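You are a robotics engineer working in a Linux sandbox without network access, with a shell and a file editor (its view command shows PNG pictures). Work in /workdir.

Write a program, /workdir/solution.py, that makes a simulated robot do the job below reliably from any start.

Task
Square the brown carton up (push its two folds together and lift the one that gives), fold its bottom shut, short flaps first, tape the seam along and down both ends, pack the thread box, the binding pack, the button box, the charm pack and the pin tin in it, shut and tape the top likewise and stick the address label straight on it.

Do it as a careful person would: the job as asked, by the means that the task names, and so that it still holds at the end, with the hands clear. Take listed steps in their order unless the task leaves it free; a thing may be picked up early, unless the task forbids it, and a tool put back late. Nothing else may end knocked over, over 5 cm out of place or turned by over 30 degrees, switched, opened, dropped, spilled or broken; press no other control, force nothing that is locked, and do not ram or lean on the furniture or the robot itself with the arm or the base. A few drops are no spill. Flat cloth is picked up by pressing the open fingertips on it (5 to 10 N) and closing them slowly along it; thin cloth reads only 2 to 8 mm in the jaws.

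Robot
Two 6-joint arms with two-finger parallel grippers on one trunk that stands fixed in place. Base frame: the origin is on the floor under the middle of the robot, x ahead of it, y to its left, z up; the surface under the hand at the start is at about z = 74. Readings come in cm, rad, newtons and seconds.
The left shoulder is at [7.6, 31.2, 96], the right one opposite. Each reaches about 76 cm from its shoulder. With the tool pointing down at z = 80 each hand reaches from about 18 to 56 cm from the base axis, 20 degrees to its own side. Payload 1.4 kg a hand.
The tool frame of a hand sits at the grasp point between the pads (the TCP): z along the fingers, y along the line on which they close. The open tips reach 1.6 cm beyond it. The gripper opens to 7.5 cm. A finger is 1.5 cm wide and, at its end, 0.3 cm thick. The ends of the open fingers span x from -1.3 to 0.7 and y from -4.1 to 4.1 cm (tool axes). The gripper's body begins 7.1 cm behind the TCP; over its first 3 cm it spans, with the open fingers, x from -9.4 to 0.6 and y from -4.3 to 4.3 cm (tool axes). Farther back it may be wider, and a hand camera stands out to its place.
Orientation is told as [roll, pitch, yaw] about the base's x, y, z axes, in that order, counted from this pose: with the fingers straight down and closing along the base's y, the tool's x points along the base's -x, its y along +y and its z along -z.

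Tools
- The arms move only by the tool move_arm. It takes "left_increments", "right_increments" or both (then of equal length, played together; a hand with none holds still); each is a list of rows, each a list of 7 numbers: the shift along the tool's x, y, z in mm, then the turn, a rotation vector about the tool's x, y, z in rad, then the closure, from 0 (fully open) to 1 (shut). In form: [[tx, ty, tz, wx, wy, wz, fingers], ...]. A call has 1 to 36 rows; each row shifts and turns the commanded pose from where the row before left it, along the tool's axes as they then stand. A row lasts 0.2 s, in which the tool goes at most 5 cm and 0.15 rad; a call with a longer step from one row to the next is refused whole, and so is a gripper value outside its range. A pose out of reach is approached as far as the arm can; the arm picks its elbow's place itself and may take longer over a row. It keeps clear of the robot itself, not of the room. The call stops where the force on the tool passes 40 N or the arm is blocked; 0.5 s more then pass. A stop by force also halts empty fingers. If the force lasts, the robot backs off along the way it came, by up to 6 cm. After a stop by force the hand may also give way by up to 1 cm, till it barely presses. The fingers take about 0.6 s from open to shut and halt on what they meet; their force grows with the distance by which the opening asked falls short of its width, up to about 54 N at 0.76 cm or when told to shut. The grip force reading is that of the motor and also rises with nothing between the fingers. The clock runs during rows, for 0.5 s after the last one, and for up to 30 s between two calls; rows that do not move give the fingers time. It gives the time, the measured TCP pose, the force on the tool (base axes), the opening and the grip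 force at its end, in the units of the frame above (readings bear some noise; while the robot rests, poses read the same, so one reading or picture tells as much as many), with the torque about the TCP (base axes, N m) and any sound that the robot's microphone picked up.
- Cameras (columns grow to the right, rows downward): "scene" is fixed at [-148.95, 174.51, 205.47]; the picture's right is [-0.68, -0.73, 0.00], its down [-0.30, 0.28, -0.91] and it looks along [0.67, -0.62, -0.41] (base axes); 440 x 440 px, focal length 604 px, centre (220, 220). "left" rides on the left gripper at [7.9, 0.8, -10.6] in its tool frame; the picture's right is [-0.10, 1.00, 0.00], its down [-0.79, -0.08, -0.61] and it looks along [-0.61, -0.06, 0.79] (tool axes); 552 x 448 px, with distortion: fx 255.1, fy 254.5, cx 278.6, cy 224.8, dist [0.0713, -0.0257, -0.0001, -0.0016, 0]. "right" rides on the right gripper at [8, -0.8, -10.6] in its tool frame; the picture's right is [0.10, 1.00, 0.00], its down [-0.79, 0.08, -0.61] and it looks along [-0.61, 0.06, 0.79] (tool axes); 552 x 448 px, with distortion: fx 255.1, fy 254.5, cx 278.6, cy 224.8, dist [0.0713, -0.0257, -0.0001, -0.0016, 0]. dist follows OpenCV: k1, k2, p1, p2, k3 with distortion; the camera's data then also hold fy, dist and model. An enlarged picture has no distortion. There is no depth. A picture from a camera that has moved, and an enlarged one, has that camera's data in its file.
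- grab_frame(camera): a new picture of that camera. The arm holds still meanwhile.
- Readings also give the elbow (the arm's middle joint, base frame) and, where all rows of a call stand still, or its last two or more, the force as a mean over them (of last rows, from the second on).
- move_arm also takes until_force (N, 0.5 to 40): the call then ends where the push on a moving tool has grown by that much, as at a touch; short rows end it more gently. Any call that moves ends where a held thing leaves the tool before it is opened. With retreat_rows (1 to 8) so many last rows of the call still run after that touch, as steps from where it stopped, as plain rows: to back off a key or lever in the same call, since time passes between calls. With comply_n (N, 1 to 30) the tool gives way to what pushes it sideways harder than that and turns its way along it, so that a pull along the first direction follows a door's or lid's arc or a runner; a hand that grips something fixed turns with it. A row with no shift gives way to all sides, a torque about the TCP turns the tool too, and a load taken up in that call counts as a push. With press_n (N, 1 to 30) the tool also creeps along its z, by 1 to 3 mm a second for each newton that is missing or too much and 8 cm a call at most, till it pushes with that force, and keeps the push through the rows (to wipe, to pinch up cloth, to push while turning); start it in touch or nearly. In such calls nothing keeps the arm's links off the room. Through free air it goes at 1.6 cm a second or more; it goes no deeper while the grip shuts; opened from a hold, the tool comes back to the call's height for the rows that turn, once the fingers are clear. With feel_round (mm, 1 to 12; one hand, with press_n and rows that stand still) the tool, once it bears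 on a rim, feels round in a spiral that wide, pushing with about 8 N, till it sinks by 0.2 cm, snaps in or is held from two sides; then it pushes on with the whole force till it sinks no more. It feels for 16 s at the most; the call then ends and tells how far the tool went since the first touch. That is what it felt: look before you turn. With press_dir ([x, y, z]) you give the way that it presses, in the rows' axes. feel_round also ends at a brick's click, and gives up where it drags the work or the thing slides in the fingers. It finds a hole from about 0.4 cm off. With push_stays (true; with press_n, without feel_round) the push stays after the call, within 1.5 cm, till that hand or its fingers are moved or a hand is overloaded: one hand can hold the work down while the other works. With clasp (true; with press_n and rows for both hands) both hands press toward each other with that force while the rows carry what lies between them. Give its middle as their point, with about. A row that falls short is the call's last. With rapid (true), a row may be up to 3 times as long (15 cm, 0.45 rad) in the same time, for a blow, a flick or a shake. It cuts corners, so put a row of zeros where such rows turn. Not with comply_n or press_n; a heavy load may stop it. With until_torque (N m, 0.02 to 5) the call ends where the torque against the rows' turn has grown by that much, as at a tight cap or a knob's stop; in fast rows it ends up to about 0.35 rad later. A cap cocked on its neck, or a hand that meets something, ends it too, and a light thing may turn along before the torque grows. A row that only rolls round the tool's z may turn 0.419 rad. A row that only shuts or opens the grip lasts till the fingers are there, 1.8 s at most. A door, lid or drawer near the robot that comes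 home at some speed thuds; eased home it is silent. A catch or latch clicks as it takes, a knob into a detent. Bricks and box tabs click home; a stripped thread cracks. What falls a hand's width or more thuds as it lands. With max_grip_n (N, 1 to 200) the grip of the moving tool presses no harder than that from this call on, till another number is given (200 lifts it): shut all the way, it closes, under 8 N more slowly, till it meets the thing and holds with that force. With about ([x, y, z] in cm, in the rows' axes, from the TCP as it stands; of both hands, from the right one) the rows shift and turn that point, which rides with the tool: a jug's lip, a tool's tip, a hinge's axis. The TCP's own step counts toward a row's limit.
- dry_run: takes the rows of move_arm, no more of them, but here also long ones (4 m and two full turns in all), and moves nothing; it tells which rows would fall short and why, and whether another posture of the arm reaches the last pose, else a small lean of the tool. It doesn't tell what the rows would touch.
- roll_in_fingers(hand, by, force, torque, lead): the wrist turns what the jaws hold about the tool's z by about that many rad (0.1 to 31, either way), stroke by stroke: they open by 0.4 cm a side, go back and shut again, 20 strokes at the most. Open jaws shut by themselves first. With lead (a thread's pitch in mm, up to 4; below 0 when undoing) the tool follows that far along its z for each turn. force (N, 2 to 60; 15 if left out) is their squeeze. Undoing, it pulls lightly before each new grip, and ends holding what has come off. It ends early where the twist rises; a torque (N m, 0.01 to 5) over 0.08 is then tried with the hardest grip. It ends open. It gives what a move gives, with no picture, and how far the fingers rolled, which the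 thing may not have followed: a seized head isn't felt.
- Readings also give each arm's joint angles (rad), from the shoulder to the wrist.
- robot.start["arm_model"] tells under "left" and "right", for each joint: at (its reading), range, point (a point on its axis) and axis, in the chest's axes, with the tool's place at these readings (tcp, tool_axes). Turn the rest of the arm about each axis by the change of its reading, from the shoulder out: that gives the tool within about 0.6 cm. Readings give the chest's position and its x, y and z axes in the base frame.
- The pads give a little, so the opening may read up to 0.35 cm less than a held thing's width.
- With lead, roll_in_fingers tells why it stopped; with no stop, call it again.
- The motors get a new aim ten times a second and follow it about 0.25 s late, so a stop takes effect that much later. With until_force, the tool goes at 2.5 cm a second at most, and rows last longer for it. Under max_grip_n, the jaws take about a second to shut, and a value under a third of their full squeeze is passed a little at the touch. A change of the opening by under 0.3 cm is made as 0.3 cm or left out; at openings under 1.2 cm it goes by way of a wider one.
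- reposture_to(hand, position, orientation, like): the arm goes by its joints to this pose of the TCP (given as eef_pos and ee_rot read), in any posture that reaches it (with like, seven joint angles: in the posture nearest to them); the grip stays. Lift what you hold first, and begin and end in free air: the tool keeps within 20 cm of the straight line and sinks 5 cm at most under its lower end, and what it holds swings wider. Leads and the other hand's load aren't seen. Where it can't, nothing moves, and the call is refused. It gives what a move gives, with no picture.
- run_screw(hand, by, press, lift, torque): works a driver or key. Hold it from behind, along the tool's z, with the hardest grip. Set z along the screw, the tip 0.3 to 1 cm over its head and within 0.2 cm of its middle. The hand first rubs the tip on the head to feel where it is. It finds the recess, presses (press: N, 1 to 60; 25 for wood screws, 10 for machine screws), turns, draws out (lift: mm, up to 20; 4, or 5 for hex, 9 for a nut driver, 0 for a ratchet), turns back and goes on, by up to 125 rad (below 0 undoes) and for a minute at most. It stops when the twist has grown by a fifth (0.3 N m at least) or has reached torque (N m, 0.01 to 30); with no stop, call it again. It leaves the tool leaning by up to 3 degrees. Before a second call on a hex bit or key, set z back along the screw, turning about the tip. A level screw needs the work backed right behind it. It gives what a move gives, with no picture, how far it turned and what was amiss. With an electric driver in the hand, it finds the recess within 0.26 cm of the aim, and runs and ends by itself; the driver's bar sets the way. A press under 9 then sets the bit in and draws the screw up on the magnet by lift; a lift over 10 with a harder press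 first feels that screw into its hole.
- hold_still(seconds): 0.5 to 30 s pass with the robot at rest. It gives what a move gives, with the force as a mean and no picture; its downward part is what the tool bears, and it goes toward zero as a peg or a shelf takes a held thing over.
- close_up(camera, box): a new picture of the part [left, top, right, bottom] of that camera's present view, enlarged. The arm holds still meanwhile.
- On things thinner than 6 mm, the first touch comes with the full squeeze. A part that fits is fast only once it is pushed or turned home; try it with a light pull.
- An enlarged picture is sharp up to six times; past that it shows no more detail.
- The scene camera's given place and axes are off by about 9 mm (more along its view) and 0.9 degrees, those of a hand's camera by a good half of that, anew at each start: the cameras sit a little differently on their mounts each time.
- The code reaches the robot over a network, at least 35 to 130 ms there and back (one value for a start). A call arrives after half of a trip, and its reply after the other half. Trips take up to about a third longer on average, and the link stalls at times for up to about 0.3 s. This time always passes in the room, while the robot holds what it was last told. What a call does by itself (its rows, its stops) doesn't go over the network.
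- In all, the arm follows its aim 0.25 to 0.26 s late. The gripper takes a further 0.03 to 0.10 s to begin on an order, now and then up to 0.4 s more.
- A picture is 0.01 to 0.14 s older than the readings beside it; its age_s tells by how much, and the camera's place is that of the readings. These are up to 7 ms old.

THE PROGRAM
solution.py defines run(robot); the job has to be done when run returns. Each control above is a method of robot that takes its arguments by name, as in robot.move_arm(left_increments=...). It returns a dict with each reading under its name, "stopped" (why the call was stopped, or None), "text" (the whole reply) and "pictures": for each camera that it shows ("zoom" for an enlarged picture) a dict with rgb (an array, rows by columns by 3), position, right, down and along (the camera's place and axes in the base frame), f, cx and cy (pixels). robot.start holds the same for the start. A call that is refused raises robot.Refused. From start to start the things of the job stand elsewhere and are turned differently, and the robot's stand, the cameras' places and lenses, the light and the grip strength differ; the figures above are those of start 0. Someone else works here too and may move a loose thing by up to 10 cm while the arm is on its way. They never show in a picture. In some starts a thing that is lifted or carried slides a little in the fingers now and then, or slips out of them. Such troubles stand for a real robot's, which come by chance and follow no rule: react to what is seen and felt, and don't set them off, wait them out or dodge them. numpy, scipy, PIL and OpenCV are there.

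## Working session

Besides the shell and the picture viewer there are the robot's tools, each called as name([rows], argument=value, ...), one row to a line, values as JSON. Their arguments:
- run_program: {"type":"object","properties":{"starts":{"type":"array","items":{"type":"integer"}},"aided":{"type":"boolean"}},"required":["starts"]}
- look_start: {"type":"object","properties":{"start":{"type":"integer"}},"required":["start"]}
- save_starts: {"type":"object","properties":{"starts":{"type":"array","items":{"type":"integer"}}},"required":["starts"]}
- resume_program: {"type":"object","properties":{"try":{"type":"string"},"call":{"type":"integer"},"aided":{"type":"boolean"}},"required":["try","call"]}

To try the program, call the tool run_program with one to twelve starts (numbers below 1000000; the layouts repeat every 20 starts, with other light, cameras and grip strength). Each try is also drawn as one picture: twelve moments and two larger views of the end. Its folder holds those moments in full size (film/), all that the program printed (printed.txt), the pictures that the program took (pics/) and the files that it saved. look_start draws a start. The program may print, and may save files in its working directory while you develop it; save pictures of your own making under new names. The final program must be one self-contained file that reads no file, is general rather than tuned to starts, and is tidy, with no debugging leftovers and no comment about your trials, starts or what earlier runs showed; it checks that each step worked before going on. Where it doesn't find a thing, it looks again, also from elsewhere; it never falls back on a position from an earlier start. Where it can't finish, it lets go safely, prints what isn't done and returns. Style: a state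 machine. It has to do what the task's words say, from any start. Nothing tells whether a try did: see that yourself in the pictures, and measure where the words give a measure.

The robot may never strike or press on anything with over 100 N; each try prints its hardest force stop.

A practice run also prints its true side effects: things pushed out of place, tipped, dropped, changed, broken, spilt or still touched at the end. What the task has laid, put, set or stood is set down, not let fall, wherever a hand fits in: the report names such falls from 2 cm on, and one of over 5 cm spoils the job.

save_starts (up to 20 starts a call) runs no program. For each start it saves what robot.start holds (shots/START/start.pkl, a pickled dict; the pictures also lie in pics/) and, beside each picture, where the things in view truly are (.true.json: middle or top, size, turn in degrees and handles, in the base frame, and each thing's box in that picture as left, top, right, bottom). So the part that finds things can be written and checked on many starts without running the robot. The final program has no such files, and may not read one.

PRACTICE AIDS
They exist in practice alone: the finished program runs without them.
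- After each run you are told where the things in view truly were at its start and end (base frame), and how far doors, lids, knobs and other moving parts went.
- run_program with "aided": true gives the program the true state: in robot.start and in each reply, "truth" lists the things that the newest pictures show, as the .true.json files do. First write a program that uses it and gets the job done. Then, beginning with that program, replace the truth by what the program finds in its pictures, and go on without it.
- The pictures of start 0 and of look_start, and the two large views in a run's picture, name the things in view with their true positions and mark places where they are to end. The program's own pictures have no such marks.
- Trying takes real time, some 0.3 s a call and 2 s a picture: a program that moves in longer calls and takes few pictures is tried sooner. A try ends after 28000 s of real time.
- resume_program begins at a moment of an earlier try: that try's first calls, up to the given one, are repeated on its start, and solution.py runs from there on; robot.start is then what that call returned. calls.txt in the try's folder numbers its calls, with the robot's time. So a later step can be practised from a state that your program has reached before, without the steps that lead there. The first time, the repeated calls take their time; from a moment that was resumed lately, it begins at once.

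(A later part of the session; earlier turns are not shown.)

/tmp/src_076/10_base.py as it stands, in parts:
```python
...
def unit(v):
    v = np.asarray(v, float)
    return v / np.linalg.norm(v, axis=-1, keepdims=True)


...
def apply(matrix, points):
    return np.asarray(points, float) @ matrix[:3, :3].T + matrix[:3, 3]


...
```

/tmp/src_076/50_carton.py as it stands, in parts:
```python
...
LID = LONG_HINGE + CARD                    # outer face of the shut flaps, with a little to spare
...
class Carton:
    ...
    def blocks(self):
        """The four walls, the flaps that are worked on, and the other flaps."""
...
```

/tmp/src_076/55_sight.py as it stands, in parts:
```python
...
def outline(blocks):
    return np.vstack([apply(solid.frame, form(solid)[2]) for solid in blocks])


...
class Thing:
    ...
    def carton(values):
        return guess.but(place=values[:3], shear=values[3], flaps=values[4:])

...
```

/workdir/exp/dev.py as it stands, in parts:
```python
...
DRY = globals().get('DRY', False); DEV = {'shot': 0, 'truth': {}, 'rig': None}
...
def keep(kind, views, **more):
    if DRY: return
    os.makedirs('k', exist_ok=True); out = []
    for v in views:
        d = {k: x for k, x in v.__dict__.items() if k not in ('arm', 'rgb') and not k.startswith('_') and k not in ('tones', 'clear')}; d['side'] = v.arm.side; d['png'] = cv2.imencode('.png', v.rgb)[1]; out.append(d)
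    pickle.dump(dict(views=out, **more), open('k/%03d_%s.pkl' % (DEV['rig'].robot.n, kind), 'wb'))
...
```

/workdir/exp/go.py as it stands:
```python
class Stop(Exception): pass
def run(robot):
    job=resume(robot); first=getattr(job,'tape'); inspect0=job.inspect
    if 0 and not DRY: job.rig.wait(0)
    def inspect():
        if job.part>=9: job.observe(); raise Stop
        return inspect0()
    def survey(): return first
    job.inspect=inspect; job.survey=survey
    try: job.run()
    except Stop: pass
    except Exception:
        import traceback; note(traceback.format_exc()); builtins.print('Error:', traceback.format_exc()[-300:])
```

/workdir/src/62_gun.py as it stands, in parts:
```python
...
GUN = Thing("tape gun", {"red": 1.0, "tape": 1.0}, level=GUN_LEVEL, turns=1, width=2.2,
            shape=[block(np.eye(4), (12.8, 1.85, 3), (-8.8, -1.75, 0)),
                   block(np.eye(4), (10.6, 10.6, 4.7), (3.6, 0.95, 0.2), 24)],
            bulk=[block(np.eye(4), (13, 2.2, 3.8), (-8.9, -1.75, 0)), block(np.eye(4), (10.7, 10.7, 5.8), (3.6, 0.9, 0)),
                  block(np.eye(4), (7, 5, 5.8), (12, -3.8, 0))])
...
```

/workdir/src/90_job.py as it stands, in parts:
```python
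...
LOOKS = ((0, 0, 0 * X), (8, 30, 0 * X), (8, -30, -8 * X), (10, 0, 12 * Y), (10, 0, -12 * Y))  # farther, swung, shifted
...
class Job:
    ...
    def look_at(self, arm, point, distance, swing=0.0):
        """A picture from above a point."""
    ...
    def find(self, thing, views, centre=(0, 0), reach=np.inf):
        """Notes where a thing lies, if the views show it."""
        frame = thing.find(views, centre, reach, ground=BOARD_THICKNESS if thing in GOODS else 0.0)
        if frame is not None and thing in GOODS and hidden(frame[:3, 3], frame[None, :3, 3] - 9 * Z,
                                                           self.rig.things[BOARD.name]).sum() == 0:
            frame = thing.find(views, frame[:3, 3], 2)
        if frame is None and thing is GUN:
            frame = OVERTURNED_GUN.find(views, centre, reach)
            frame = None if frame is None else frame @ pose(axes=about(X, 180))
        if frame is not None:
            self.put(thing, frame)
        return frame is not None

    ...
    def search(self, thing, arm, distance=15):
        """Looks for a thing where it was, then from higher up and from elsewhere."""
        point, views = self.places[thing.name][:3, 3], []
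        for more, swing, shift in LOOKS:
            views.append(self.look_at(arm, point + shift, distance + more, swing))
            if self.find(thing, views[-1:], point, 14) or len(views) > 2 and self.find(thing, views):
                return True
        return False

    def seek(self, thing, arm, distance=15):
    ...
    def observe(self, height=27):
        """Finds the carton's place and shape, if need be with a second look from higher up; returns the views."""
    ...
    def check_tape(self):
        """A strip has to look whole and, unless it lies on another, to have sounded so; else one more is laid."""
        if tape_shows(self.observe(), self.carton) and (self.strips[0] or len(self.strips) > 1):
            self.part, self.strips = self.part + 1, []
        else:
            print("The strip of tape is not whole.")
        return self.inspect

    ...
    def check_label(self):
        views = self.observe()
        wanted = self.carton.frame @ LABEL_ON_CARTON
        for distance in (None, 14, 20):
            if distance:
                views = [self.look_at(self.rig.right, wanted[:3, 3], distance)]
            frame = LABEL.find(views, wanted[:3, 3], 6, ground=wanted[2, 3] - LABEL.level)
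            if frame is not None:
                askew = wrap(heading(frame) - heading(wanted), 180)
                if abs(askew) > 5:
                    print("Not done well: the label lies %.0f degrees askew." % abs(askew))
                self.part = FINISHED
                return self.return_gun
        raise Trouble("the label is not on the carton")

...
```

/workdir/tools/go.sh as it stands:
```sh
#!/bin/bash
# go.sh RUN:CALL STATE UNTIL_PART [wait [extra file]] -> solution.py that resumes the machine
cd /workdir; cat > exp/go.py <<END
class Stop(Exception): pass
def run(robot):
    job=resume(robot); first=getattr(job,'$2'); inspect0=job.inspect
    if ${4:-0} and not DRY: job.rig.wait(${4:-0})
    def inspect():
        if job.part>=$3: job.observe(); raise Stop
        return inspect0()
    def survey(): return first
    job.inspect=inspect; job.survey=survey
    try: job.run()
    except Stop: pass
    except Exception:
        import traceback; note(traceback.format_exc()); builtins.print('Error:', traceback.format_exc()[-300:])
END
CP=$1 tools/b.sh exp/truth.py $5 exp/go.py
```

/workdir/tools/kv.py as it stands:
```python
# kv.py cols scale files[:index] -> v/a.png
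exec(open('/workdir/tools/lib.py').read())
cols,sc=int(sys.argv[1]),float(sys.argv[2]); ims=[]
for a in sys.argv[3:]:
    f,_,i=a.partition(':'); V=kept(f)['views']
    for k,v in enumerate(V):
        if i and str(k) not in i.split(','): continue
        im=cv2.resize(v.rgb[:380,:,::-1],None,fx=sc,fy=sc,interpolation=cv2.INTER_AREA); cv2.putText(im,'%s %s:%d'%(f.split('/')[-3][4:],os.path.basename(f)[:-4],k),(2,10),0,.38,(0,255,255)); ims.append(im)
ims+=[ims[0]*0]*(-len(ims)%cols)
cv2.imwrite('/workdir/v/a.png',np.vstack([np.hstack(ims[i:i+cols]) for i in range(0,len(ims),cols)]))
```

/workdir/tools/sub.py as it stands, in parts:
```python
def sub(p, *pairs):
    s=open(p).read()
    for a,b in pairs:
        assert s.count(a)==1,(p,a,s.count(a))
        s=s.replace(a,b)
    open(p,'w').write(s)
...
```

View /workdir/v/a.png

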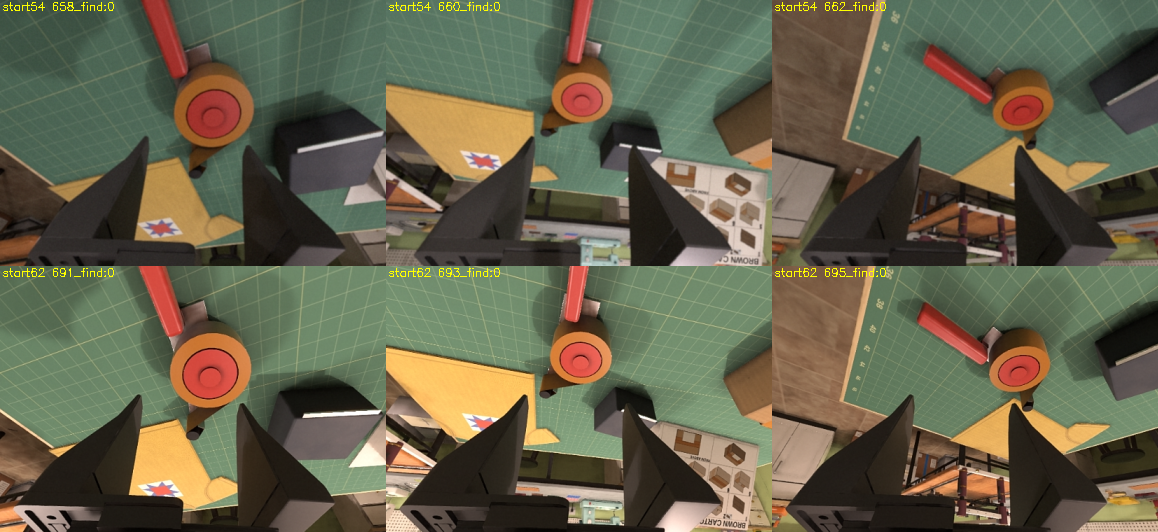

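```bash
cd /workdir && ls runs/080_start65/k | grep -E "^25"; python3 tools/kv.py 2 1 runs/080_start65/k/257_carton.pkl runs/080_start55/k/234_carton.pkl; cat src/30_view.py
```

```text
257_carton.pkl

# ---------------------------------------------------------------- pictures

# The materials' hues as logarithms of red to green and blue to green, in white light.
MAT_TONE = np.array([-0.29, 0.0, -0.15])
PALETTE = (("mat", -0.29, -0.15), ("mat", -0.14, -0.2), ("card", 0.22, -0.28), ("wood", 0.12, -0.16),
           ("tape", 0.42, -0.62), ("red", 0.7, -0.02), ("red", 1.1, 0.05), ("pink", 0.42, 0.22),
           ("yellow", 0.08, -0.5), ("yellow", 0.18, -0.95), ("green", -0.45, -0.48), ("blue", -0.35, 0.45),
           ("grey", 0.0, 0.0))


class View:
    """A picture with the camera that took it."""

    def __init__(self, picture):
        self.rgb = np.ascontiguousarray(picture["rgb"])
        axes = nearest_rotation(np.array([picture["right"], picture["down"], picture["along"]], float).T)
        self.told = pose(picture["position"], axes)
        self.camera = self.told
        self.focal = np.array([picture["f"], picture.get("fy", picture["f"])], float)
        self.centre = np.array([picture["cx"], picture["cy"]], float) - 0.5
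        self.distortion = np.array(picture.get("dist", np.zeros(5)), float)
        self.size = np.array(self.rgb.shape[1::-1])

    @property
    def eye(self):
        return self.camera[:3, 3]

    def in_tool(self, error):
        """The camera's pose in its tool's frame, given the turn and shift by which its mount is off."""
        return pose(self.mounted[:3, 3] + error[3:], turn(error[:3]) @ self.mounted[:3, :3])

    def hand(self):
        """The pose of the tool that bears the camera."""
        return self.camera @ inverse(self.in_tool(self.arm.mount))

    def own_rays(self, pixels):
        """Directions of pixels in the camera's axes."""
        points = ((np.asarray(pixels, float) - self.centre) / self.focal).reshape(-1, 1, 2)
        plain = cv2.undistortPointsIter(points, np.eye(3), self.distortion, None, None, (3, 20, 1e-6))[:, 0]
        return np.c_[plain, np.ones(len(plain))]

    def on_level(self, pixels, height):
        """Where pixels meet a level plane."""
        rays = self.own_rays(pixels) @ self.camera[:3, :3].T
        return self.eye + rays * ((height - self.eye[2]) / np.minimum(rays[:, 2:], -1e-3))

    def project(self, points):
        local = (np.asarray(points, float) - self.eye) @ self.camera[:3, :3]
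        depth = np.maximum(local[..., 2], 1e-3)
        x, y = local[..., 0] / depth, local[..., 1] / depth
        k1, k2, p1, p2, _ = self.distortion
        r2 = np.minimum(x * x + y * y, 2.5)
        radial = 1 + k1 * r2 + k2 * r2 * r2
        bent = np.stack([x * radial + 2 * p1 * x * y + p2 * (r2 + 2 * x * x),
                         y * radial + p1 * (r2 + 2 * y * y) + 2 * p2 * x * y], -1)
        return np.clip(bent * self.focal + self.centre, -1e4, 1e4)

    def sample(self, image, pixels):
        pixels = np.asarray(pixels, np.float32)
        rows = pixels.reshape(-1, pixels.shape[-2], 2)
        values = cv2.remap(image, rows[..., 0], rows[..., 1], cv2.INTER_LINEAR)
        return values.reshape(pixels.shape[:-1] + image.shape[2:])

    @cached_property
    def tones(self):
        """Hue, and brightness compared with the mat's, free of the camera's colour cast."""
        logs = np.log((cv2.GaussianBlur(self.rgb.astype(np.float32), (0, 0), 0.8) + 12) / (self.arm.mat_colour + 12))
        red, green, blue = cv2.split(logs + MAT_TONE)
        return np.dstack([red - green, blue - green, logs.mean(2)]).astype(np.float32)

    def share(self, colours):
        """How far each pixel has one of the colours, which come with their weights."""
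        squares = np.array([(self.tones[..., 0] - u) ** 2 + (self.tones[..., 1] - v) ** 2 for _, u, v in PALETTE])
        likeness = np.exp((squares.min(0) - squares) / 0.012)
        likeness /= likeness.sum(0)
        total = np.tensordot([colours.get(name, 0.0) for name, _, _ in PALETTE], likeness, 1)
        light = np.clip((self.tones[..., 2] + 0.15) / 0.4, 0, 1)
        total += colours.get("white", 0.0) * light * likeness[-1]
        total += colours.get("light green", 0.0) * np.clip(self.tones[..., 2] / 0.25 - 0.4, 0, 1) * likeness[:2].sum(0)
        return total.astype(np.float32)

    @cached_property
    def clear(self):
        """Mask of what the camera's own hand does not hide."""
        mask = np.ones(self.rgb.shape[:2], np.float32)
        inner = self.opening / 2
        finger = np.array([(0.7, inner, TIP), (0.7, inner + 0.4, TIP), (-1.3, inner, TIP), (0.6, inner + 2.4, -4.4),
                           (0.6, inner + 2.4, -6.5), (-9, inner, -5.8), (0.6, inner, -6.5)])
        palm = np.array(list(product((0.6, -9.4), (-4.6, 4.6), (-6.7, -10))))
        for corners in (finger, finger * (1, -1, 1), palm):
            pixels = self.project(apply(self.hand(), corners))
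            cv2.fillConvexPoly(mask, cv2.convexHull(pixels.astype(np.int32)), 0)
        return cv2.erode(mask, np.ones((7, 7), np.uint8), borderValue=0)

    def mat(self):
        """Mask of the green mat."""
        r, g, b = cv2.split(cv2.GaussianBlur(self.rgb.astype(np.float32), (0, 0), 1.5) + 4)
        green = ((g > 1.12 * r) & (b > 0.62 * g) & (b < 1.1 * g) & (g > 25)).astype(np.uint8)
        return cv2.morphologyEx(green, cv2.MORPH_CLOSE, np.ones((5, 5), np.uint8))

    def grid_ridges(self):
        """Rays to points on the mat's lines, and the normals of the planes through those lines."""
        grey = np.log(self.rgb[..., 0].astype(float) + self.rgb[..., 1] + 10)
        gx, gy, xx, xy, yy = (ndimage.gaussian_filter(grey, 1.3, order=order)
                              for order in ((0, 1), (1, 0), (0, 2), (1, 1), (2, 0)))
        root = np.hypot((xx - yy) / 2, xy)
        across, lengthwise = root - (xx + yy) / 2, root + (xx + yy) / 2
        angle = 0.5 * np.arctan2(2 * xy, xx - yy)
        step = (gy * np.cos(angle) - gx * np.sin(angle)) / np.maximum(across, 1e-9)
        inside = cv2.erode(self.mat(), np.ones((7, 7), np.uint8), borderValue=0) > 0
        keep = inside & (across > 0.007) & (np.abs(step) < 0.55) & (np.abs(lengthwise) < 0.35 * across)
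        if keep.sum() < 300:
            return None
        rows, columns = np.nonzero(keep)
        along = np.c_[np.cos(angle[keep]), np.sin(angle[keep])]
        pixels = np.c_[columns, rows] + step[keep, None] * along[:, ::-1] * (-1, 1)
        rays = self.own_rays(pixels)
        return rays, unit(np.cross(rays, self.own_rays(pixels + along)))


def fit_grid(ridges, guess, focal, yaw=None, span=2.5):
    """The camera's axes and place in the frame of the mat's grid (x and y up to whole squares)."""
    rays, normals = ridges
    steep = unit(rays @ guess[:3, :3].T)[:, 2] < -0.35
    rays, normals = rays[steep], normals[steep]
    if len(rays) < 300:
        return None
    if yaw is None:
        seen = normals @ guess[:3, :3].T
        yaw = np.angle(np.exp(4j * np.arctan2(seen[:, 0], -seen[:, 1])).sum()) / 4
    axes = turn(-yaw * Z) @ guess[:3, :3]
    for scale in (0.15, 0.1, 0.06, 0.05, 0.04, 0.04):
        seen = normals @ axes.T
        family = (np.abs(seen[:, 1]) >= np.abs(seen[:, 0])).astype(int)
        lines = np.eye(3)[1 - family]
        error = (seen * lines).sum(1)
        slope = np.cross(seen, lines)
        weighted = slope / (1 + (error[:, None] / scale) ** 2) ** 2
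        axes = turn(-np.linalg.solve(weighted.T @ slope + 0.5 * np.eye(3), weighted.T @ error)) @ axes
    rays, family = rays[np.abs(error) < 0.12], family[np.abs(error) < 0.12]
    across = np.eye(3)[family]
    seen = rays @ axes.T
    reach = (seen * across).sum(1) / -seen[:, 2]
    heights = guess[2, 3] - TABLE + np.arange(-span, span, 0.05)
    waves = np.exp(2j * np.pi / SQUARE * np.outer(heights, reach)) / (1 + unit(seen)[:, 2] ** -4)
    waves = waves @ across[:, :2]
    best = np.abs(waves).sum(1).argmax()
    place = np.r_[-np.angle(waves[best]) / (2 * np.pi) * SQUARE, heights[best]]
    for scale in (3, 2, 1.5, 1, 1, 0.7, 0.5, 0.5, 0.5):
        seen = rays @ axes.T
        reach = (seen * across).sum(1) / -seen[:, 2]
        gradient = place[2] * (across + np.outer(reach, Z)) / -seen[:, 2:]
        pixel = np.linalg.norm((gradient @ axes)[:, :2], axis=1) / focal + 1e-9
        error = wrap(place[family] + place[2] * reach, SQUARE) / pixel
        slope = np.c_[across[:, :2], reach, np.cross(seen, gradient)] / pixel[:, None]
        clear = SQUARE / pixel > 7
        weighted = slope * (clear / (1 + (error / scale) ** 2) ** 2)[:, None]
        normal = weighted.T @ slope + 1e-3 * np.eye(6)
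        step = -np.linalg.solve(normal, weighted.T @ error)
        place, axes = place + step[:3], turn(step[3:]) @ axes
    good = clear & (np.abs(error) < 0.7)
    spread = np.sqrt(np.diag(np.linalg.inv(normal)))
    if min(np.bincount(family[good], minlength=2)) < 120 or good.sum() < 0.68 * clear.sum():
        return None
    if spread[:3].max() > 0.05:
        return None
    return pose(place, axes), yaw


class Calibration:
    """Finds the arms' errors, and the mat's pose, from sightings of its grid."""

    SPREAD = np.r_[np.radians([0.4, 0.4, 0.5, 2.0, 2.5, 3.5]),          # joints
                   np.radians([0.45, 0.45, 0.45]), 0.45, 0.3, 0.5,      # camera mount
                   np.radians([0.15, 0.3, 0.01]), 1.0, 0.25, 0.25]      # seat
    NOISE = np.array([0.004, 0.004, 0.0025, 0.07, 0.07, 0.07])

    def __init__(self, arms):
        self.arms = arms
        self.sightings = []
        self.mat = None                # yaw and the two phases of the grid
        self.settled = False

    @staticmethod
    def camera(view):
        arm = view.arm
        return arm.chain(view.angles + arm.offsets + view.sag)[0] @ view.unread @ view.in_tool(arm.mount)

    def place(self, arm, view):
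        """Gives a hand's picture its best camera pose."""
        chain = arm.chain(arm.angles)
        view.arm, view.angles, view.sag, view.opening = arm, arm.angles, arm.sag(*chain), arm.opening
        view.unread = inverse(chain[0]) @ arm.seat @ arm.read
        view.mounted = inverse(arm.read) @ view.told
        self.sight_grid(view)
        self.refresh(view)

    def sight_grid(self, view):
        view.grid, guess, ridges = None, self.camera(view), view.grid_ridges()
        tilts = [(0, 0)] if self.settled else [(0, 0), (3, 0), (-3, 0), (0, 3), (0, -3)]
        for tilt in tilts if ridges else []:
            tilted = pose(guess[:3, 3], turn(np.radians([*tilt, 0])) @ guess[:3, :3])
            yaw = self.mat[0] if self.mat is not None else None
            found = fit_grid(ridges, tilted, view.focal[0], yaw, 0.6 if self.settled else 2.5)
            if found:
                view.grid = found[0]
                if self.mat is None:
                    self.mat = np.array([found[1], 0.0, 0.0])
                break

    def miss(self, view):
        """Turn and shift by which a sighting of the grid differs from the camera's reckoned pose."""
        frame, camera = turn(self.mat[0] * Z), self.camera(view)
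        shift = view.grid[:3, 3] - (camera[:3, 3] - (40, 0, TABLE)) @ frame
        shift[:2] = wrap(shift[:2] - self.mat[1:], SQUARE)
        return np.r_[turn_vector(frame @ view.grid[:3, :3] @ camera[:3, :3].T), frame @ shift]

    def refresh(self, view):
        view.camera = self.camera(view)
        if self.settled and view.grid is not None:
            miss = self.miss(view)
            if np.abs(miss / self.NOISE).max() < 8:
                view.camera = pose(view.eye + miss[3:], turn(miss[:3]) @ view.camera[:3, :3])

    def fit(self, used=np.ones(6)):
        """Fits the errors to the sightings; returns which of these agree with the result."""
        spread = np.tile(self.SPREAD, 2)

        def residuals(values):
            self.mat = values[:3].copy()
            for arm, errors in zip(self.arms, values[3:].reshape(2, -1)):
                arm.adjust(errors.copy())
            return np.r_[values[3:] / spread, np.ravel([self.miss(view) / self.NOISE * used for view in self.sightings])]

        best = least_squares(residuals, np.r_[self.mat, self.arms[0].errors, self.arms[1].errors], loss="soft_l1",
                             f_scale=2.5, x_scale=np.r_[0.01, 0.3, 0.3, spread], ftol=1e-3, max_nfev=12).x
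        return np.abs(residuals(best)[len(spread):]).reshape(-1, 6).max(1) < 4

    def reseat(self, arm, shift):
        arm.adjust(arm.errors + np.r_[np.zeros(15), shift, 0])

    def lock_on(self, arm):
        """Shifts an arm's camera mount and seat so that all its sightings fall on the grid's squares."""
        views = [view for view in self.sightings if view.arm is arm]
        shifts = np.array([self.miss(view)[3:5] for view in views])
        tools = np.array([(self.camera(view) @ inverse(view.mounted))[:2, :2] for view in views])
        changes = np.array(list(product(np.arange(-1.2, 1.3, 0.2), repeat=2)))
        waves = np.exp(2j * np.pi / SQUARE * (shifts - np.einsum("vij,cj->cvi", tools, changes))).sum(1)
        best = (np.abs(waves).sum(1) - 0.3 * (changes ** 2).sum(1)).argmax()
        arm.adjust(arm.errors + np.r_[np.zeros(9), changes[best], np.zeros(7)])
        self.reseat(arm, np.angle(waves[best]) * SQUARE / (2 * np.pi))

    def squares_apart(self, views):
        """By how many squares the left arm's map of the bare mat lies off the right arm's."""
        step, maps = SQUARE / 4, []
        points = np.stack(np.meshgrid(np.arange(18, 66, step), np.arange(-50, 30, step), TABLE + 0.5, indexing="ij"), -1)
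        for arm in self.arms:
            votes = Sight([view for view in views if view.arm is arm], {"mat": 1.0}).votes(points[:, :, 0])
            maps.append(np.array(np.gradient(ndimage.gaussian_filter(votes.sum(0) / (np.abs(votes).sum(0) + 0.1), 1))))
        return np.array(max(product((0, -1, 1), repeat=2),
                            key=lambda apart: (maps[0] * np.roll(maps[1], 4 * np.array(apart), (1, 2))).sum()))

    def settle(self, views):
        """Works the errors out from scratch; tells whether enough sightings of each arm agree."""
        for arm in self.arms:
            arm.adjust(np.zeros(18))
        for least in (2, 5):
            self.sightings = [view for view in views if view.grid is not None]
            if min(sum(view.arm is arm for view in self.sightings) for arm in self.arms) < least:
                return False
            self.mat[:] = self.mat[0] - np.median([self.miss(view)[2] for view in self.sightings]), 0, 0
            self.fit(np.array([1, 1, 1, 0, 0, 1]))
            for view in views if least == 2 else []:
                if view.grid is None:
                    self.sight_grid(view)
        for arm in self.arms:
            arm.mat_colour = np.median(np.vstack([view.rgb[view.mat() > 0] for view in views if view.arm is arm]), 0)
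            self.lock_on(arm)
        for view in views:
            self.refresh(view)
        self.reseat(self.arms[0], -SQUARE * self.squares_apart(views))
        common = (self.arms[0].errors[15:17] + self.arms[1].errors[15:17]) / 2
        self.mat[1:] += common
        for arm in self.arms:
            self.reseat(arm, -common)
        agreeing = [view.arm for view, agrees in zip(self.sightings, self.fit()) if agrees]
        self.settled = min(agreeing.count(arm) for arm in self.arms) >= 5 and len(agreeing) > 0.7 * len(self.sightings)
        for view in views:
            self.refresh(view)
        return self.settled
```

View /workdir/v/a.png

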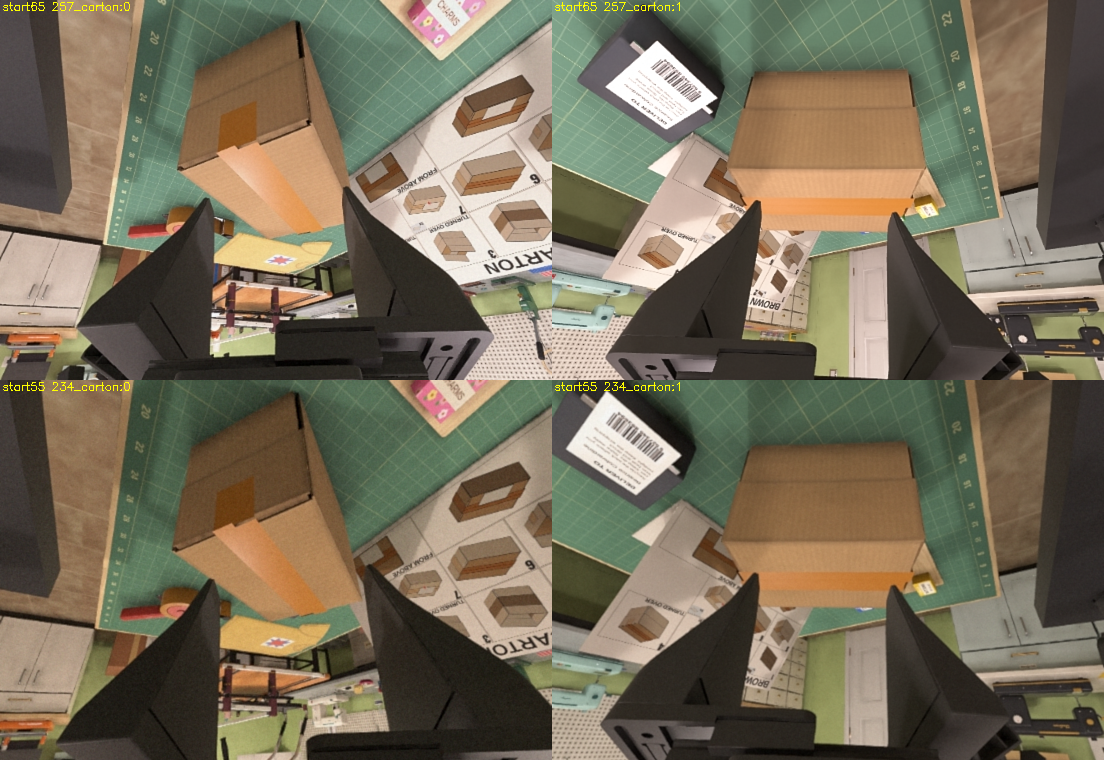

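```bash
cd /workdir && cp -r src /tmp/src_080 && python3 - <<'E'
exec(open('tools/sub.py').read())
sub('src/90_job.py',
('''        if frame is None and thing is GUN:
''','''        if frame is None and thing is GUN and len(views) > 2:
'''),
('''        point, views = self.places[thing.name][:3, 3], []
        for more, swing, shift in LOOKS:
            views.append(self.look_at(arm, point + shift, distance + more, swing))
''','''        point, views = self.places[thing.name][:3, 3], []
        inward = unit((arm.base - point) * (1, 1, 0))
        nearest = np.max((outline(thing.blocks(self.places[thing.name])) - point) @ inward)
        aim = point + inward * max(nearest - 7, 0)   # the camera sees little of what lies on the robot's side
        for more, swing, shift in LOOKS:
            views.append(self.look_at(arm, aim + shift, distance + more, swing))
'''),
('''        if tape_shows(self.observe(), self.carton) and (self.strips[0] or len(self.strips) > 1):
''','''        views = self.observe()
        for swing in (0, -35):
            if not tape_shows(views, self.carton):   # glare may hide a part of it
                views.append(self.look_at(self.rig.left, apply(self.carton.frame, (6, 0, LID)), 11, swing))
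        if tape_shows(views, self.carton) and (self.strips[0] or len(self.strips) > 1):
'''))
E
cat > exp/e41.py <<'E'
_ts=tape_shows
def tape_shows(views,carton):
    if len(views)>2 and not DRY: keep('tapeview',views[-1:]); _ts(views[-1:],carton)
    return _ts(views,carton) and len(views)>3
E
cat exp/dev.py | head -70; tools/go.sh 080_start65:251 check_tape 2 0 exp/e41.py
```

```text
# ======== dev helpers
import builtins, pickle, os, time
np.set_printoptions(precision=2, suppress=True, linewidth=220)
STATES = "recover park_gun inspect align square stand move_carton fold_short fold_long tape turn_over pack stick_label return_gun check_tape shove slide look_in check_label".split()
DRY = globals().get('DRY', False); DEV = {'shot': 0, 'truth': {}, 'rig': None}
def fmt(a):
    if isinstance(a, (float, np.floating)): return '%.2f' % a
    if isinstance(a, (tuple, list, np.ndarray)) and len(a) and all(isinstance(x, (int, float, np.number)) for x in a): return '(' + ' '.join('%.4g' % round(float(x), 2) for x in a) + ')'
    return str(a)
def note(*a):
    r = DEV['rig'] and DEV['rig'].robot
    with open('log.txt', 'a') as f: builtins.print(*(['%d' % r.n] if r else []), *map(fmt, a), file=f)
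def print(*a): note('PRINT', *a); builtins.print(*a)
class Spy:
    def __init__(s, robot): s._r = robot; s.start = robot.start; s.Refused = robot.Refused; s.n = 0; s.last = robot.start
    def __getattr__(s, name):
        f = getattr(s._r, name)
        def call(**k):
            s.n += 1; r = f(**k)
            if r.get('stopped'): note('   STOPPED', r['stopped'], '|', ' / '.join(l for l in r['text'].split('\n') if not l.startswith(('left_', 'right_', 'chest', 'time')))[:600])
            if r.get('truth') and r.get('pictures'): s.truth = {t['name']: t for t in r['truth']}; DEV['truth'].update(s.truth)
            if 'time_s' in r: s.last = r
            for line in r['text'].split('\n'):
                if line != 'heard: rip' and any(w in line for w in ('sound', 'heard', 'short', 'stopped', 'left the', 'slid', 'reach')): note('   !', line[:250])
            return r
        return call
_rig_init = Rig.__init__
def rig_init(self, robot):
    _rig_init(self, Spy(robot)); DEV['rig'] = self; DEV['scene'] = robot.start['pictures']['scene']
    DEV['truth'].update({t['name']: t for t in robot.start.get('truth') or []})
Rig.__init__ = rig_init
_look = Rig.look
def look(self, arm):
    if DRY: return None
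    self.robot.truth = {}; v = _look(self, arm); v.truth = self.robot.truth; v.call = self.robot.n; v.tool = arm.now(); return v
Rig.look = look
def keep(kind, views, **more):
    if DRY: return
    os.makedirs('k', exist_ok=True); out = []
    for v in views:
        d = {k: x for k, x in v.__dict__.items() if k not in ('arm', 'rgb') and not k.startswith('_') and k not in ('tones', 'clear')}; d['side'] = v.arm.side; d['png'] = cv2.imencode('.png', v.rgb)[1]; out.append(d)
    pickle.dump(dict(views=out, **more), open('k/%03d_%s.pkl' % (DEV['rig'].robot.n, kind), 'wb'))
def shot(tag, centre=(42, -9, 84), size=24):
    if DRY: return
    v = View(DEV['scene']); c = np.array(centre, float); uv = v.project(c); h = min(220, max(37, v.focal[0] * size / np.linalg.norm(c - v.eye))); uv = np.clip(uv, h, 440 - h)
    r = DEV['rig'].robot.close_up(camera='scene', box=[int(uv[0] - h), int(uv[1] - h), int(uv[0] + h), int(uv[1] + h)])
    os.makedirs('s', exist_ok=True); cv2.imwrite('s/%03d_%s.png' % (DEV['rig'].robot.n, tag), r['pictures']['zoom']['rgb'][..., ::-1])
def seen(views):
    T = {}
    for v in views: T.update(getattr(v, 'truth', None) or {})
    return T
def true_carton(T, guess):
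    """(Carton, residual) that fits the truth's plates, in the symmetry nearest to the guess"""
    P = {n[13:] or 'front wall': t for n, t in T.items() if n.startswith('brown carton') and 'inside' not in n}
    if len(P) < 3: return None, 99
    best = None; wall = next((t['now'] if 'back' not in n else 180 - t['now'] for n, t in P.items() if n.endswith('wall') and 'now' in t), 90 - abs(guess.shear))
    for names, sign in ((('left', 'right', 'front', 'back'), 1), (('right', 'left', 'back', 'front'), 1), (('right', 'left', 'front', 'back'), -1), (('left', 'right', 'back', 'front'), -1)):
        ends = ('bottom', 'top')[::sign]; fl = [[P.get('%s %s flap' % (n, e), {}).get('now', g) for n, g in zip(names, gs)] for e, gs in zip(ends, (guess.flaps, guess.under))]
        keys = ['%s wall' % n for n in names] + ['%s %s flap' % (n, e) for e in ends for n in names]; idx = [i for i, k in enumerate(keys) if k in P]; C = np.array([P[keys[i]]['centre'] for i in idx])
        for lying in (guess.lying, not guess.lying):
            make = lambda p: Carton(p, lying, sign * (90 - wall), *fl)
            B = np.array([b[0][:3, 3] for b in make((0, 0, 0)).blocks()])[idx]; b, c = B - B.mean(0), C - C.mean(0)
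            a = np.degrees(np.arctan2(np.sum(b[:, 0] * c[:, 1] - b[:, 1] * c[:, 0]), np.sum(b[:, :2] * c[:, :2]))); t = C.mean(0) - about(Z, a) @ B.mean(0)
            res = np.abs(B @ about(Z, a).T + (t[0], t[1], 0) - C).max(); a = guess.place[2] + wrap(a - guess.place[2])
            cost = res + abs(a - guess.place[2]) / 100 + np.abs(np.array(fl[1]) - guess.under).max() / 100
            if best is None or cost < best[0]: best = (cost, make((t[0], t[1], a)), res)
    return best[1], best[2]
def tell(c): return '%s %s sh %.0f fl %s un %s' % ('lying' if c.lying else 'stands', fmt(c.place), c.shear, fmt(c.flaps.round()), fmt(c.under.round()))
dry ok, t=18
```

resume_program(try="080_start65", call=251, aided=true)

```text
start 65: the program ran to its end; ended at 474 s after 14 calls; force stops 0; side effects: none; picture: runs/081_start65/film.png
truly, at the start (base frame, cm): brown carton middle [43.6, -6.7, 74.2], turned -124.0 degrees; thread box middle [56.0, 25.0, 76.1], turned -90.0 degrees; brown carton inside top [39.9, -4.2, 82.3], turned -124.0 degrees; binding pack middle [47.0, 25.0, 75.6], turned -90.0 degrees; button box middle [38.0, 26.0, 75.9], turned -90.0 degrees; charm pack middle [53.0, 14.3, 75.8], turned -90.0 degrees; pin tin middle [41.0, 14.5, 75.7], turned -90.0 degrees; address label middle [57.5, -28.7, 81.5], turned -94.0 degrees; brown carton back bottom flap middle [27.0, -14.8, 75.1], turned to 0.0 degrees (shut 90.0, open 0.0); brown carton back wall middle [34.5, -19.9, 75.1], turned to 178.0 degrees (shut 90.0, open 0.0); brown carton right bottom flap middle [25.4, -17.9, 74.5], turned to -0.0 degrees (shut 90.0, open 0.0); brown carton right wall middle [32.6, -22.8, 74.5], turned to 2.0 degrees (shut 90.0, open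 0.0); brown carton front bottom flap middle [36.1, -1.6, 74.2], turned to 0.0 degrees (shut 90.0, open 0.0); brown carton left bottom flap middle [38.4, 1.1, 74.8], turned to 0.0 degrees (shut 90.0, open 0.0); brown carton back top flap middle [42.1, -25.1, 75.1], turned to 0.0 degrees (shut 90.0, open 0.0); brown carton left wall middle [45.6, -3.8, 74.8], turned to 2.0 degrees (shut 90.0, open 0.0)
truly, at the end (base frame, cm): brown carton middle [40.2, -15.9, 87.1], turned -31.0 degrees; thread box middle [56.0, 25.0, 76.1], turned -90.0 degrees; brown carton inside top [44.5, -8.9, 91.6], turned -31.0 degrees; binding pack middle [47.0, 25.0, 75.6], turned -90.0 degrees; button box middle [38.0, 26.0, 75.9], turned -90.0 degrees; charm pack middle [53.0, 14.3, 75.8], turned -90.0 degrees; address label middle [57.5, -28.7, 81.5], turned -94.0 degrees; brown carton left bottom flap middle [38.1, -5.2, 91.7], turned to 91.0 degrees (shut 90.0, open 0.0); brown carton front bottom flap middle [42.3, -12.4, 92.2], turned to 90.3 degrees (shut 90.0, open 0.0); brown carton left wall middle [34.8, -2.9, 87.1], turned to 87.6 degrees (shut 90.0, open 0.0); brown carton back bottom flap middle [47.1, -5.7, 92.2], turned to 90.3 degrees (shut 90.0, open 0.0); brown carton right bottom flap middle [51.3, -12.9, 91.8], turned to 90.3 degrees (shut 90.0, open 0.0); brown carton back wall middle [49.3, -2.2, 87.1], turned to 92.4 degrees (shut 90.0, open 0.0); brown carton left top flap middle [34.8, -2.9, 78.4], turned to 0.0 degrees (shut 90.0, open 0.0); brown carton front top flap middle [40.2, -15.8, 78.0], turned to 0.6 degrees (shut 90.0, open 0.0); brown carton right wall middle [54.7, -15.1, 87.1], turned to 87.6 degrees (shut 90.0, open 0.0)
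truly, parts that move: brown carton back bottom flap turns from 90 (shut) to 0 (open) degrees: 0 at the start, -2.8 to 90.3 on the way, 90.3 at the end; brown carton back wall turns from 90 (shut) to 0 (open) degrees: 178 at the start, 45 to 178 on the way, 92.4 at the end; brown carton right bottom flap turns from 90 (shut) to 0 (open) degrees: -0 at the start, -0 to 150.7 on the way, 90.3 at the end; brown carton right wall turns from 90 (shut) to 0 (open) degrees: 2 at the start, 2 to 135 on the way, 87.6 at the end; brown carton front bottom flap turns from 90 (shut) to 0 (open) degrees: 0 at the start, -1.7 to 90.3 on the way, 90.3 at the end; brown carton left bottom flap turns from 90 (shut) to 0 (open) degrees: 0 at the start, 0 to 152.2 on the way, 91 at the end; brown carton back top flap turns from 90 (shut) to 0 (open) degrees: 0 at the start, 0 to 3.7 on the way, 1.2 at the end; brown carton left wall turns from 90 (shut) to 0 (open) degrees: 2 at the start, 2 to 96.8 on the way, 87.6 at the end
```

```bash
cd /workdir && cat runs/081_start65/log.txt | cut -c1-160; python3 tools/kv.py 2 0.8 runs/081_start65/k/*tapeview.pkl
```

```text
251 STATE 1 5 survey 1
251 STATE 1 5 check_tape 2
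257 carton stands (44.87 -8.87 148.4) sh 3 fl (90 90 90 90) un (0 0 0 0) q 0.87 | err (0.05 0.03 -0.13) sh 0 (-1 -0 -0 -0) res 0.09
257    tape 39 29 26 25 23 21 25 30 35 37 38 40 43 5 5 58 55 52
259    tape 46 37 40 41 38 40 38 37 36 35 34 31 26 24 25 55 49 47
259    tape 46 37 40 41 38 40 38 37 36 37 38 40 43 24 25 58 55 52
261    tape 15 7 8 16 32 40 42 42 39 22 6 17 31 46 51 30 27 25
261    tape 46 37 40 41 38 40 42 42 39 37 38 40 43 46 51 58 55 52
261 STATE 2 5 inspect 1
265 carton stands (44.89 -8.86 148.4) sh 3 fl (90 90 90 90) un (0 0 0 0) q 0.87 | err (0.06 0.03 -0.13) sh 0 (-1 -0 -0 -0) res 0.09
```

View /workdir/v/a.png

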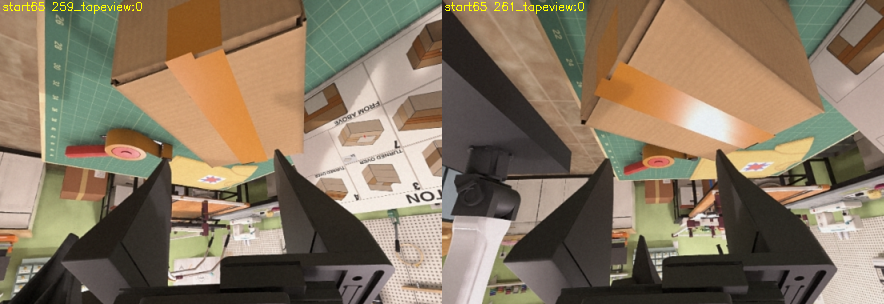

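```bash
cd /workdir && cat exp/e38.py exp/e39.py; FLIP=42.6,-49.3,141 tools/go.sh 073_start37:240 tape 2 0 exp/e38.py
```

```text
_move=Rig.move
def move(self,paths,*a,**k):
    if self.right.holding is GUN and not DRY and self.right.gripped[0,3]<-9 and self.right in paths:
        P=paths[self.right]
        for w in (P if isinstance(P,list) and len(P)<6 else [P]):
            r=_move(self,{self.right:w},*a,**k)
            shot('g',self.right.now()[:3,3]-8*Z,26); t=DEV['truth']['red tape gun']; note('   gun',t['centre'],t['yaw'],t['tilt'],'tool',self.right.now()[:3,3],'miss',self.right.miss(),self.right.opening)
        return r
    return _move(self,paths,*a,**k)
Rig.move=move
FR=list(eval(FRACTIONS))
def far_half(self):
    rig,hand=self.rig,self.hand
    if not FR: raise Stop
    f=FR.pop(0); rig.go({rig.left:rest_pose(rig.left)}); goal=self.way(-self.END-2.5,LID-self.LEG,96).tool
    if f>=0: rig.go({hand:self.way(self.END+4,LID-5,58)}); goal=shifted(GUN_PARK@hand.gripped,4*Z)
    tools=rig.route(hand,goal,hand.opening); k=int(abs(f)*len(tools))
    ways=[Way(t,None if i<k else 3.2 if i<k+2 else 0) for i,t in enumerate(tools[:k+4])]
    F=tools[k]@inverse(hand.grip); note('DROP',f,k,len(tools),F[:3,3],'z',F[:3,2],'x',F[:3,0])
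    rig.move({hand:ways},speed=18,spin=42,rest=4)
    if not DRY:
        shot('d',(42,-28,80),34); t=DEV['truth']['red tape gun']; note('   landed',t['centre'],t['yaw'],t['tilt'],hand.opening)
    else: hand.hold(None); rig.move({hand:Way(hand.goal,0)}); DEV['job'].put(GUN,GUN_PARK)
    DEV['job'].visits.clear(); DEV['job'].strips.clear()
    raise Trouble('dropped')
Taping.far_half=far_half; Taping.shut_flaps=lambda s:None
dry ok, t=164
```

resume_program(try="073_start37", call=240, aided=true)

```text
start 37: the program ran to its end; ended at 702 s after 143 calls; force stops 0; side effects: none; picture: runs/082_start37/film.png
truly, at the start (base frame, cm): thread box middle [56.0, 25.0, 76.1], turned -90.0 degrees; brown carton inside top [35.0, -8.5, 82.3], turned -90.0 degrees; binding pack middle [47.0, 25.0, 75.6], turned -90.0 degrees; button box middle [38.0, 26.0, 75.9], turned -90.0 degrees; charm pack middle [53.0, 14.3, 75.8], turned -90.0 degrees; pin tin middle [41.0, 14.5, 75.7], turned -90.0 degrees; address label middle [59.9, -31.0, 81.5], turned -90.0 degrees; brown carton front bottom flap middle [30.4, -8.5, 74.2], turned to 0.0 degrees (shut 90.0, open 0.0); brown carton left bottom flap middle [30.8, -5.0, 74.8], turned to 0.0 degrees (shut 90.0, open 0.0); brown carton left wall middle [39.5, -5.0, 74.8], turned to 2.0 degrees (shut 90.0, open 0.0); brown carton back bottom flap middle [30.4, -24.5, 75.1], turned to 0.0 degrees (shut 90.0, open 0.0); brown carton back wall middle [39.5, -24.5, 75.1], turned to 178.0 degrees (shut 90.0, open 0.0); brown carton right bottom flap middle [30.8, -28.0, 74.5], turned to -0.0 degrees (shut 90.0, open 0.0); brown carton left top flap middle [48.2, -5.0, 74.8], turned to 0.0 degrees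 (shut 90.0, open 0.0); brown carton front top flap middle [48.6, -8.5, 74.2], turned to 0.0 degrees (shut 90.0, open 0.0); brown carton right wall middle [39.5, -28.0, 74.5], turned to 2.0 degrees (shut 90.0, open 0.0)
truly, at the end (base frame, cm): brown carton middle [40.1, -17.4, 87.1], turned -27.0 degrees; thread box middle [56.0, 25.0, 76.1], turned -90.0 degrees; brown carton inside top [43.9, -10.1, 91.6], turned -27.0 degrees; button box middle [38.0, 26.0, 75.9], turned -90.0 degrees; charm pack middle [53.0, 14.3, 75.8], turned -90.0 degrees; address label middle [59.9, -31.0, 81.5], turned -90.0 degrees; brown carton left bottom flap middle [37.3, -6.9, 91.8], turned to 91.0 degrees (shut 90.0, open 0.0); brown carton front bottom flap middle [42.0, -13.8, 92.2], turned to 90.3 degrees (shut 90.0, open 0.0); brown carton left wall middle [33.8, -4.9, 87.1], turned to 87.6 degrees (shut 90.0, open 0.0); brown carton back bottom flap middle [46.3, -6.8, 92.2], turned to 90.3 degrees (shut 90.0, open 0.0); brown carton back wall middle [48.2, -3.1, 87.1], turned to 92.4 degrees (shut 90.0, open 0.0); brown carton right bottom flap middle [51.0, -13.6, 91.7], turned to 91.5 degrees (shut 90.0, open 0.0); brown carton left top flap middle [33.8, -4.9, 78.4], turned to -0.0 degrees (shut 90.0, open 0.0); brown carton front top flap middle [40.1, -17.3, 78.0], turned to 0.5 degrees (shut 90.0, open 0.0); brown carton right wall middle [54.5, -15.6, 87.1], turned to 87.6 degrees (shut 90.0, open 0.0); brown carton back top flap middle [48.2, -3.2, 78.0], turned to 1.1 degrees (shut 90.0, open 0.0)
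truly, parts that move: brown carton front bottom flap turns from 90 (shut) to 0 (open) degrees: 0 at the start, 0 to 90.3 on the way, 90.3 at the end; brown carton left bottom flap turns from 90 (shut) to 0 (open) degrees: 0 at the start, 0 to 91 on the way, 91 at the end; brown carton left wall turns from 90 (shut) to 0 (open) degrees: 2 at the start, 2 to 87.6 on the way, 87.6 at the end; brown carton back bottom flap turns from 90 (shut) to 0 (open) degrees: 0 at the start, 0 to 90.3 on the way, 90.3 at the end; brown carton back wall turns from 90 (shut) to 0 (open) degrees: 178 at the start, 92.4 to 178 on the way, 92.4 at the end; brown carton right bottom flap turns from 90 (shut) to 0 (open) degrees: -0 at the start, -0 to 91.5 on the way, 91.5 at the end; brown carton left top flap turns from 90 (shut) to 0 (open) degrees: 0 at the start, 0 to 0 on the way, -0 at the end; brown carton front top flap turns from 90 (shut) to 0 (open) degrees: 0 at the start, 0 to 0.7 on the way, 0.5 at the end
```

```bash
cd /workdir && grep -v "^[0-9]* roll\|slid" runs/082_start37/log.txt | cut -c1-170 | head -50
```

```text
240 STATE 1 5 survey 1
240 STATE 1 5 tape 3
242    find tape gun (44.38 -45.65 177.1) 84 0.50 -0.16 -0.74 NONE err None true (41.3 -49.6 76.7) 141.00 tilt 176
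244    find tape gun (50.26 -53.57 293.1) 107 0.28 -0.45 -0.61 NONE err None true (41.3 -49.6 76.7) 141.00 tilt 176
246    find tape gun (48.27 -58.95 275.6) 88 0.30 -0.00 -0.11 NONE err None true (41.3 -49.6 76.7) 141.00 tilt 176
246    find tape gun (65.38 20.59 156.8) 23 0.63 0.34 -0.49 NONE err None true (41.3 -49.6 76.7) 141.00 tilt 176
246    find tape gun (42.65 -49.37 141.5) 377 0.83 0.93 -0.76  err (0.3 -0.03 0.2 0.49) true (41.3 -49.6 76.7) 141.00 tilt 176
246 STATE 1 5 park_gun 1
248    find tape gun (33.16 -38.93 142.8) 49 0.44 0.20 -0.29 NONE err None true (41.3 -49.6 76.7) 141.00 tilt 176
250    find tape gun (51.56 -52.68 298.9) 125 0.33 -0.43 -0.53 NONE err None true (41.3 -49.6 76.7) 141.00 tilt 176
252    find tape gun (56.85 -61.17 319.5) 55 0.33 0.04 0.04 NONE err None true (41.3 -49.6 76.7) 141.00 tilt 176
252    find tape gun (38.02 -11.03 53.39) 17 0.02 -0.08 -0.08 NONE err None true (41.3 -49.6 76.7) 141.00 tilt 176
252    find tape gun (42.6 -49.37 141.3) 406 0.85 0.91 -0.74  err (0.25 -0.03 0.2 0.34) true (41.3 -49.6 76.7) 141.00 tilt 176
252 hang 195 0 1.96 0.06
256 tape gun 2.20
258    gun (38.1 -47.5 83.2) 141.00 152 tool (45.34 -53.95 89.5) miss (0.77 -0.41 0.06) 2.20
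260    gun (32.1 -41.9 88.8) 140.00 116 tool (35.04 -45.4 99.66) miss (0.1 -0.03 0.23) 2.20
262    gun (50.7 -54.3 94.1) 1.00 79 tool (48.25 -55.82 104.9) miss (0.2 -0.01 -0.19) 2.20
264    gun (50.8 -54.4 89.6) 4.00 79 tool (48.59 -55.9 100.5) miss (-0.12 0.06 0.2) 2.20
266    gun (43.6 -56 88.8) -6.00 74 tool (40.21 -57.28 99.31) miss (-1.5 0.62 -1.99) 2.20
268    gun (40 -58.3 85.1) -2.00 41 tool (31.76 -59.58 91.76) miss (-1.59 2.23 -2.73) 2.20
270    gun (37.7 -57.4 78.6) 4.00 9 tool (27.62 -59.75 79.59) miss (-1.22 2.06 -1.73) 2.20
273 STATE 1 5 inspect 6
278 carton stands (44.55 -9.59 150.8) sh 3 fl (90 90 90 90) un (0 0 0 0) q 0.85 | err (0.05 0.12 0.11) sh 1 (-1 -2 -0 -0) res 0.09
278 STATE 1 5 tape 4
280    find tape gun (38.06 -56.55 1.5) 146 0.82 0.85 -0.16  err (0.41 -0.01 0 0.5) true (36.6 -56.8 76.9) 1.00 tilt 0
280 STATE 1 5 park_gun 2
282    find tape gun (38.2 -56.55 1.55) 142 0.80 0.87 -0.17  err (0.55 -0.01 0 0.55) true (36.6 -56.8 76.9) 1.00 tilt 0
286 tape gun 2.17
292 STATE 1 5 inspect 7
297 carton stands (44.56 -9.59 150.6) sh 3 fl (90 90 90 90) un (0 0 0 0) q 0.86 | err (0.06 0.11 -0.03) sh 1 (-1 -2 -0 -0) res 0.09
297 STATE 1 5 tape 5
299    find tape gun (37.74 -55.07 40.23) 146 0.85 0.91 -0.18  err (0.29 0.07 0 0.23)
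303 tape gun 2.17
307 shut (1.69 -1.33 0.28)
341    ! heard: rip, rip
364    ! heard: snap
364 cut 52
366 whole True
373 STATE 1 5 check_tape 1
379 carton stands (45.27 -9.88 152.7) sh 3 fl (90 90 90 90) un (0 0 0 0) q 0.86 | err (0.07 0.12 0.01) sh 0 (-1 -2 -0 -0) res 0.10
379    tape 50 42 41 39 37 34 32 30 26 28 31 34 38 40 9 55 52 52
379    tape 50 42 41 39 37 34 32 30 26 28 31 34 38 40 9 55 52 52
379    tape 50 42 41 39 37 34 32 30 26 28 31 34 38 40 9 55 52 52
379 STATE 2 5 inspect 1
383 carton stands (45.23 -9.94 152.6) sh 3 fl (90 90 90 90) un (0 0 0 0) q 0.86 | err (0.03 0.06 -0.1) sh 0 (-1 -2 -0 -0) res 0.09
```

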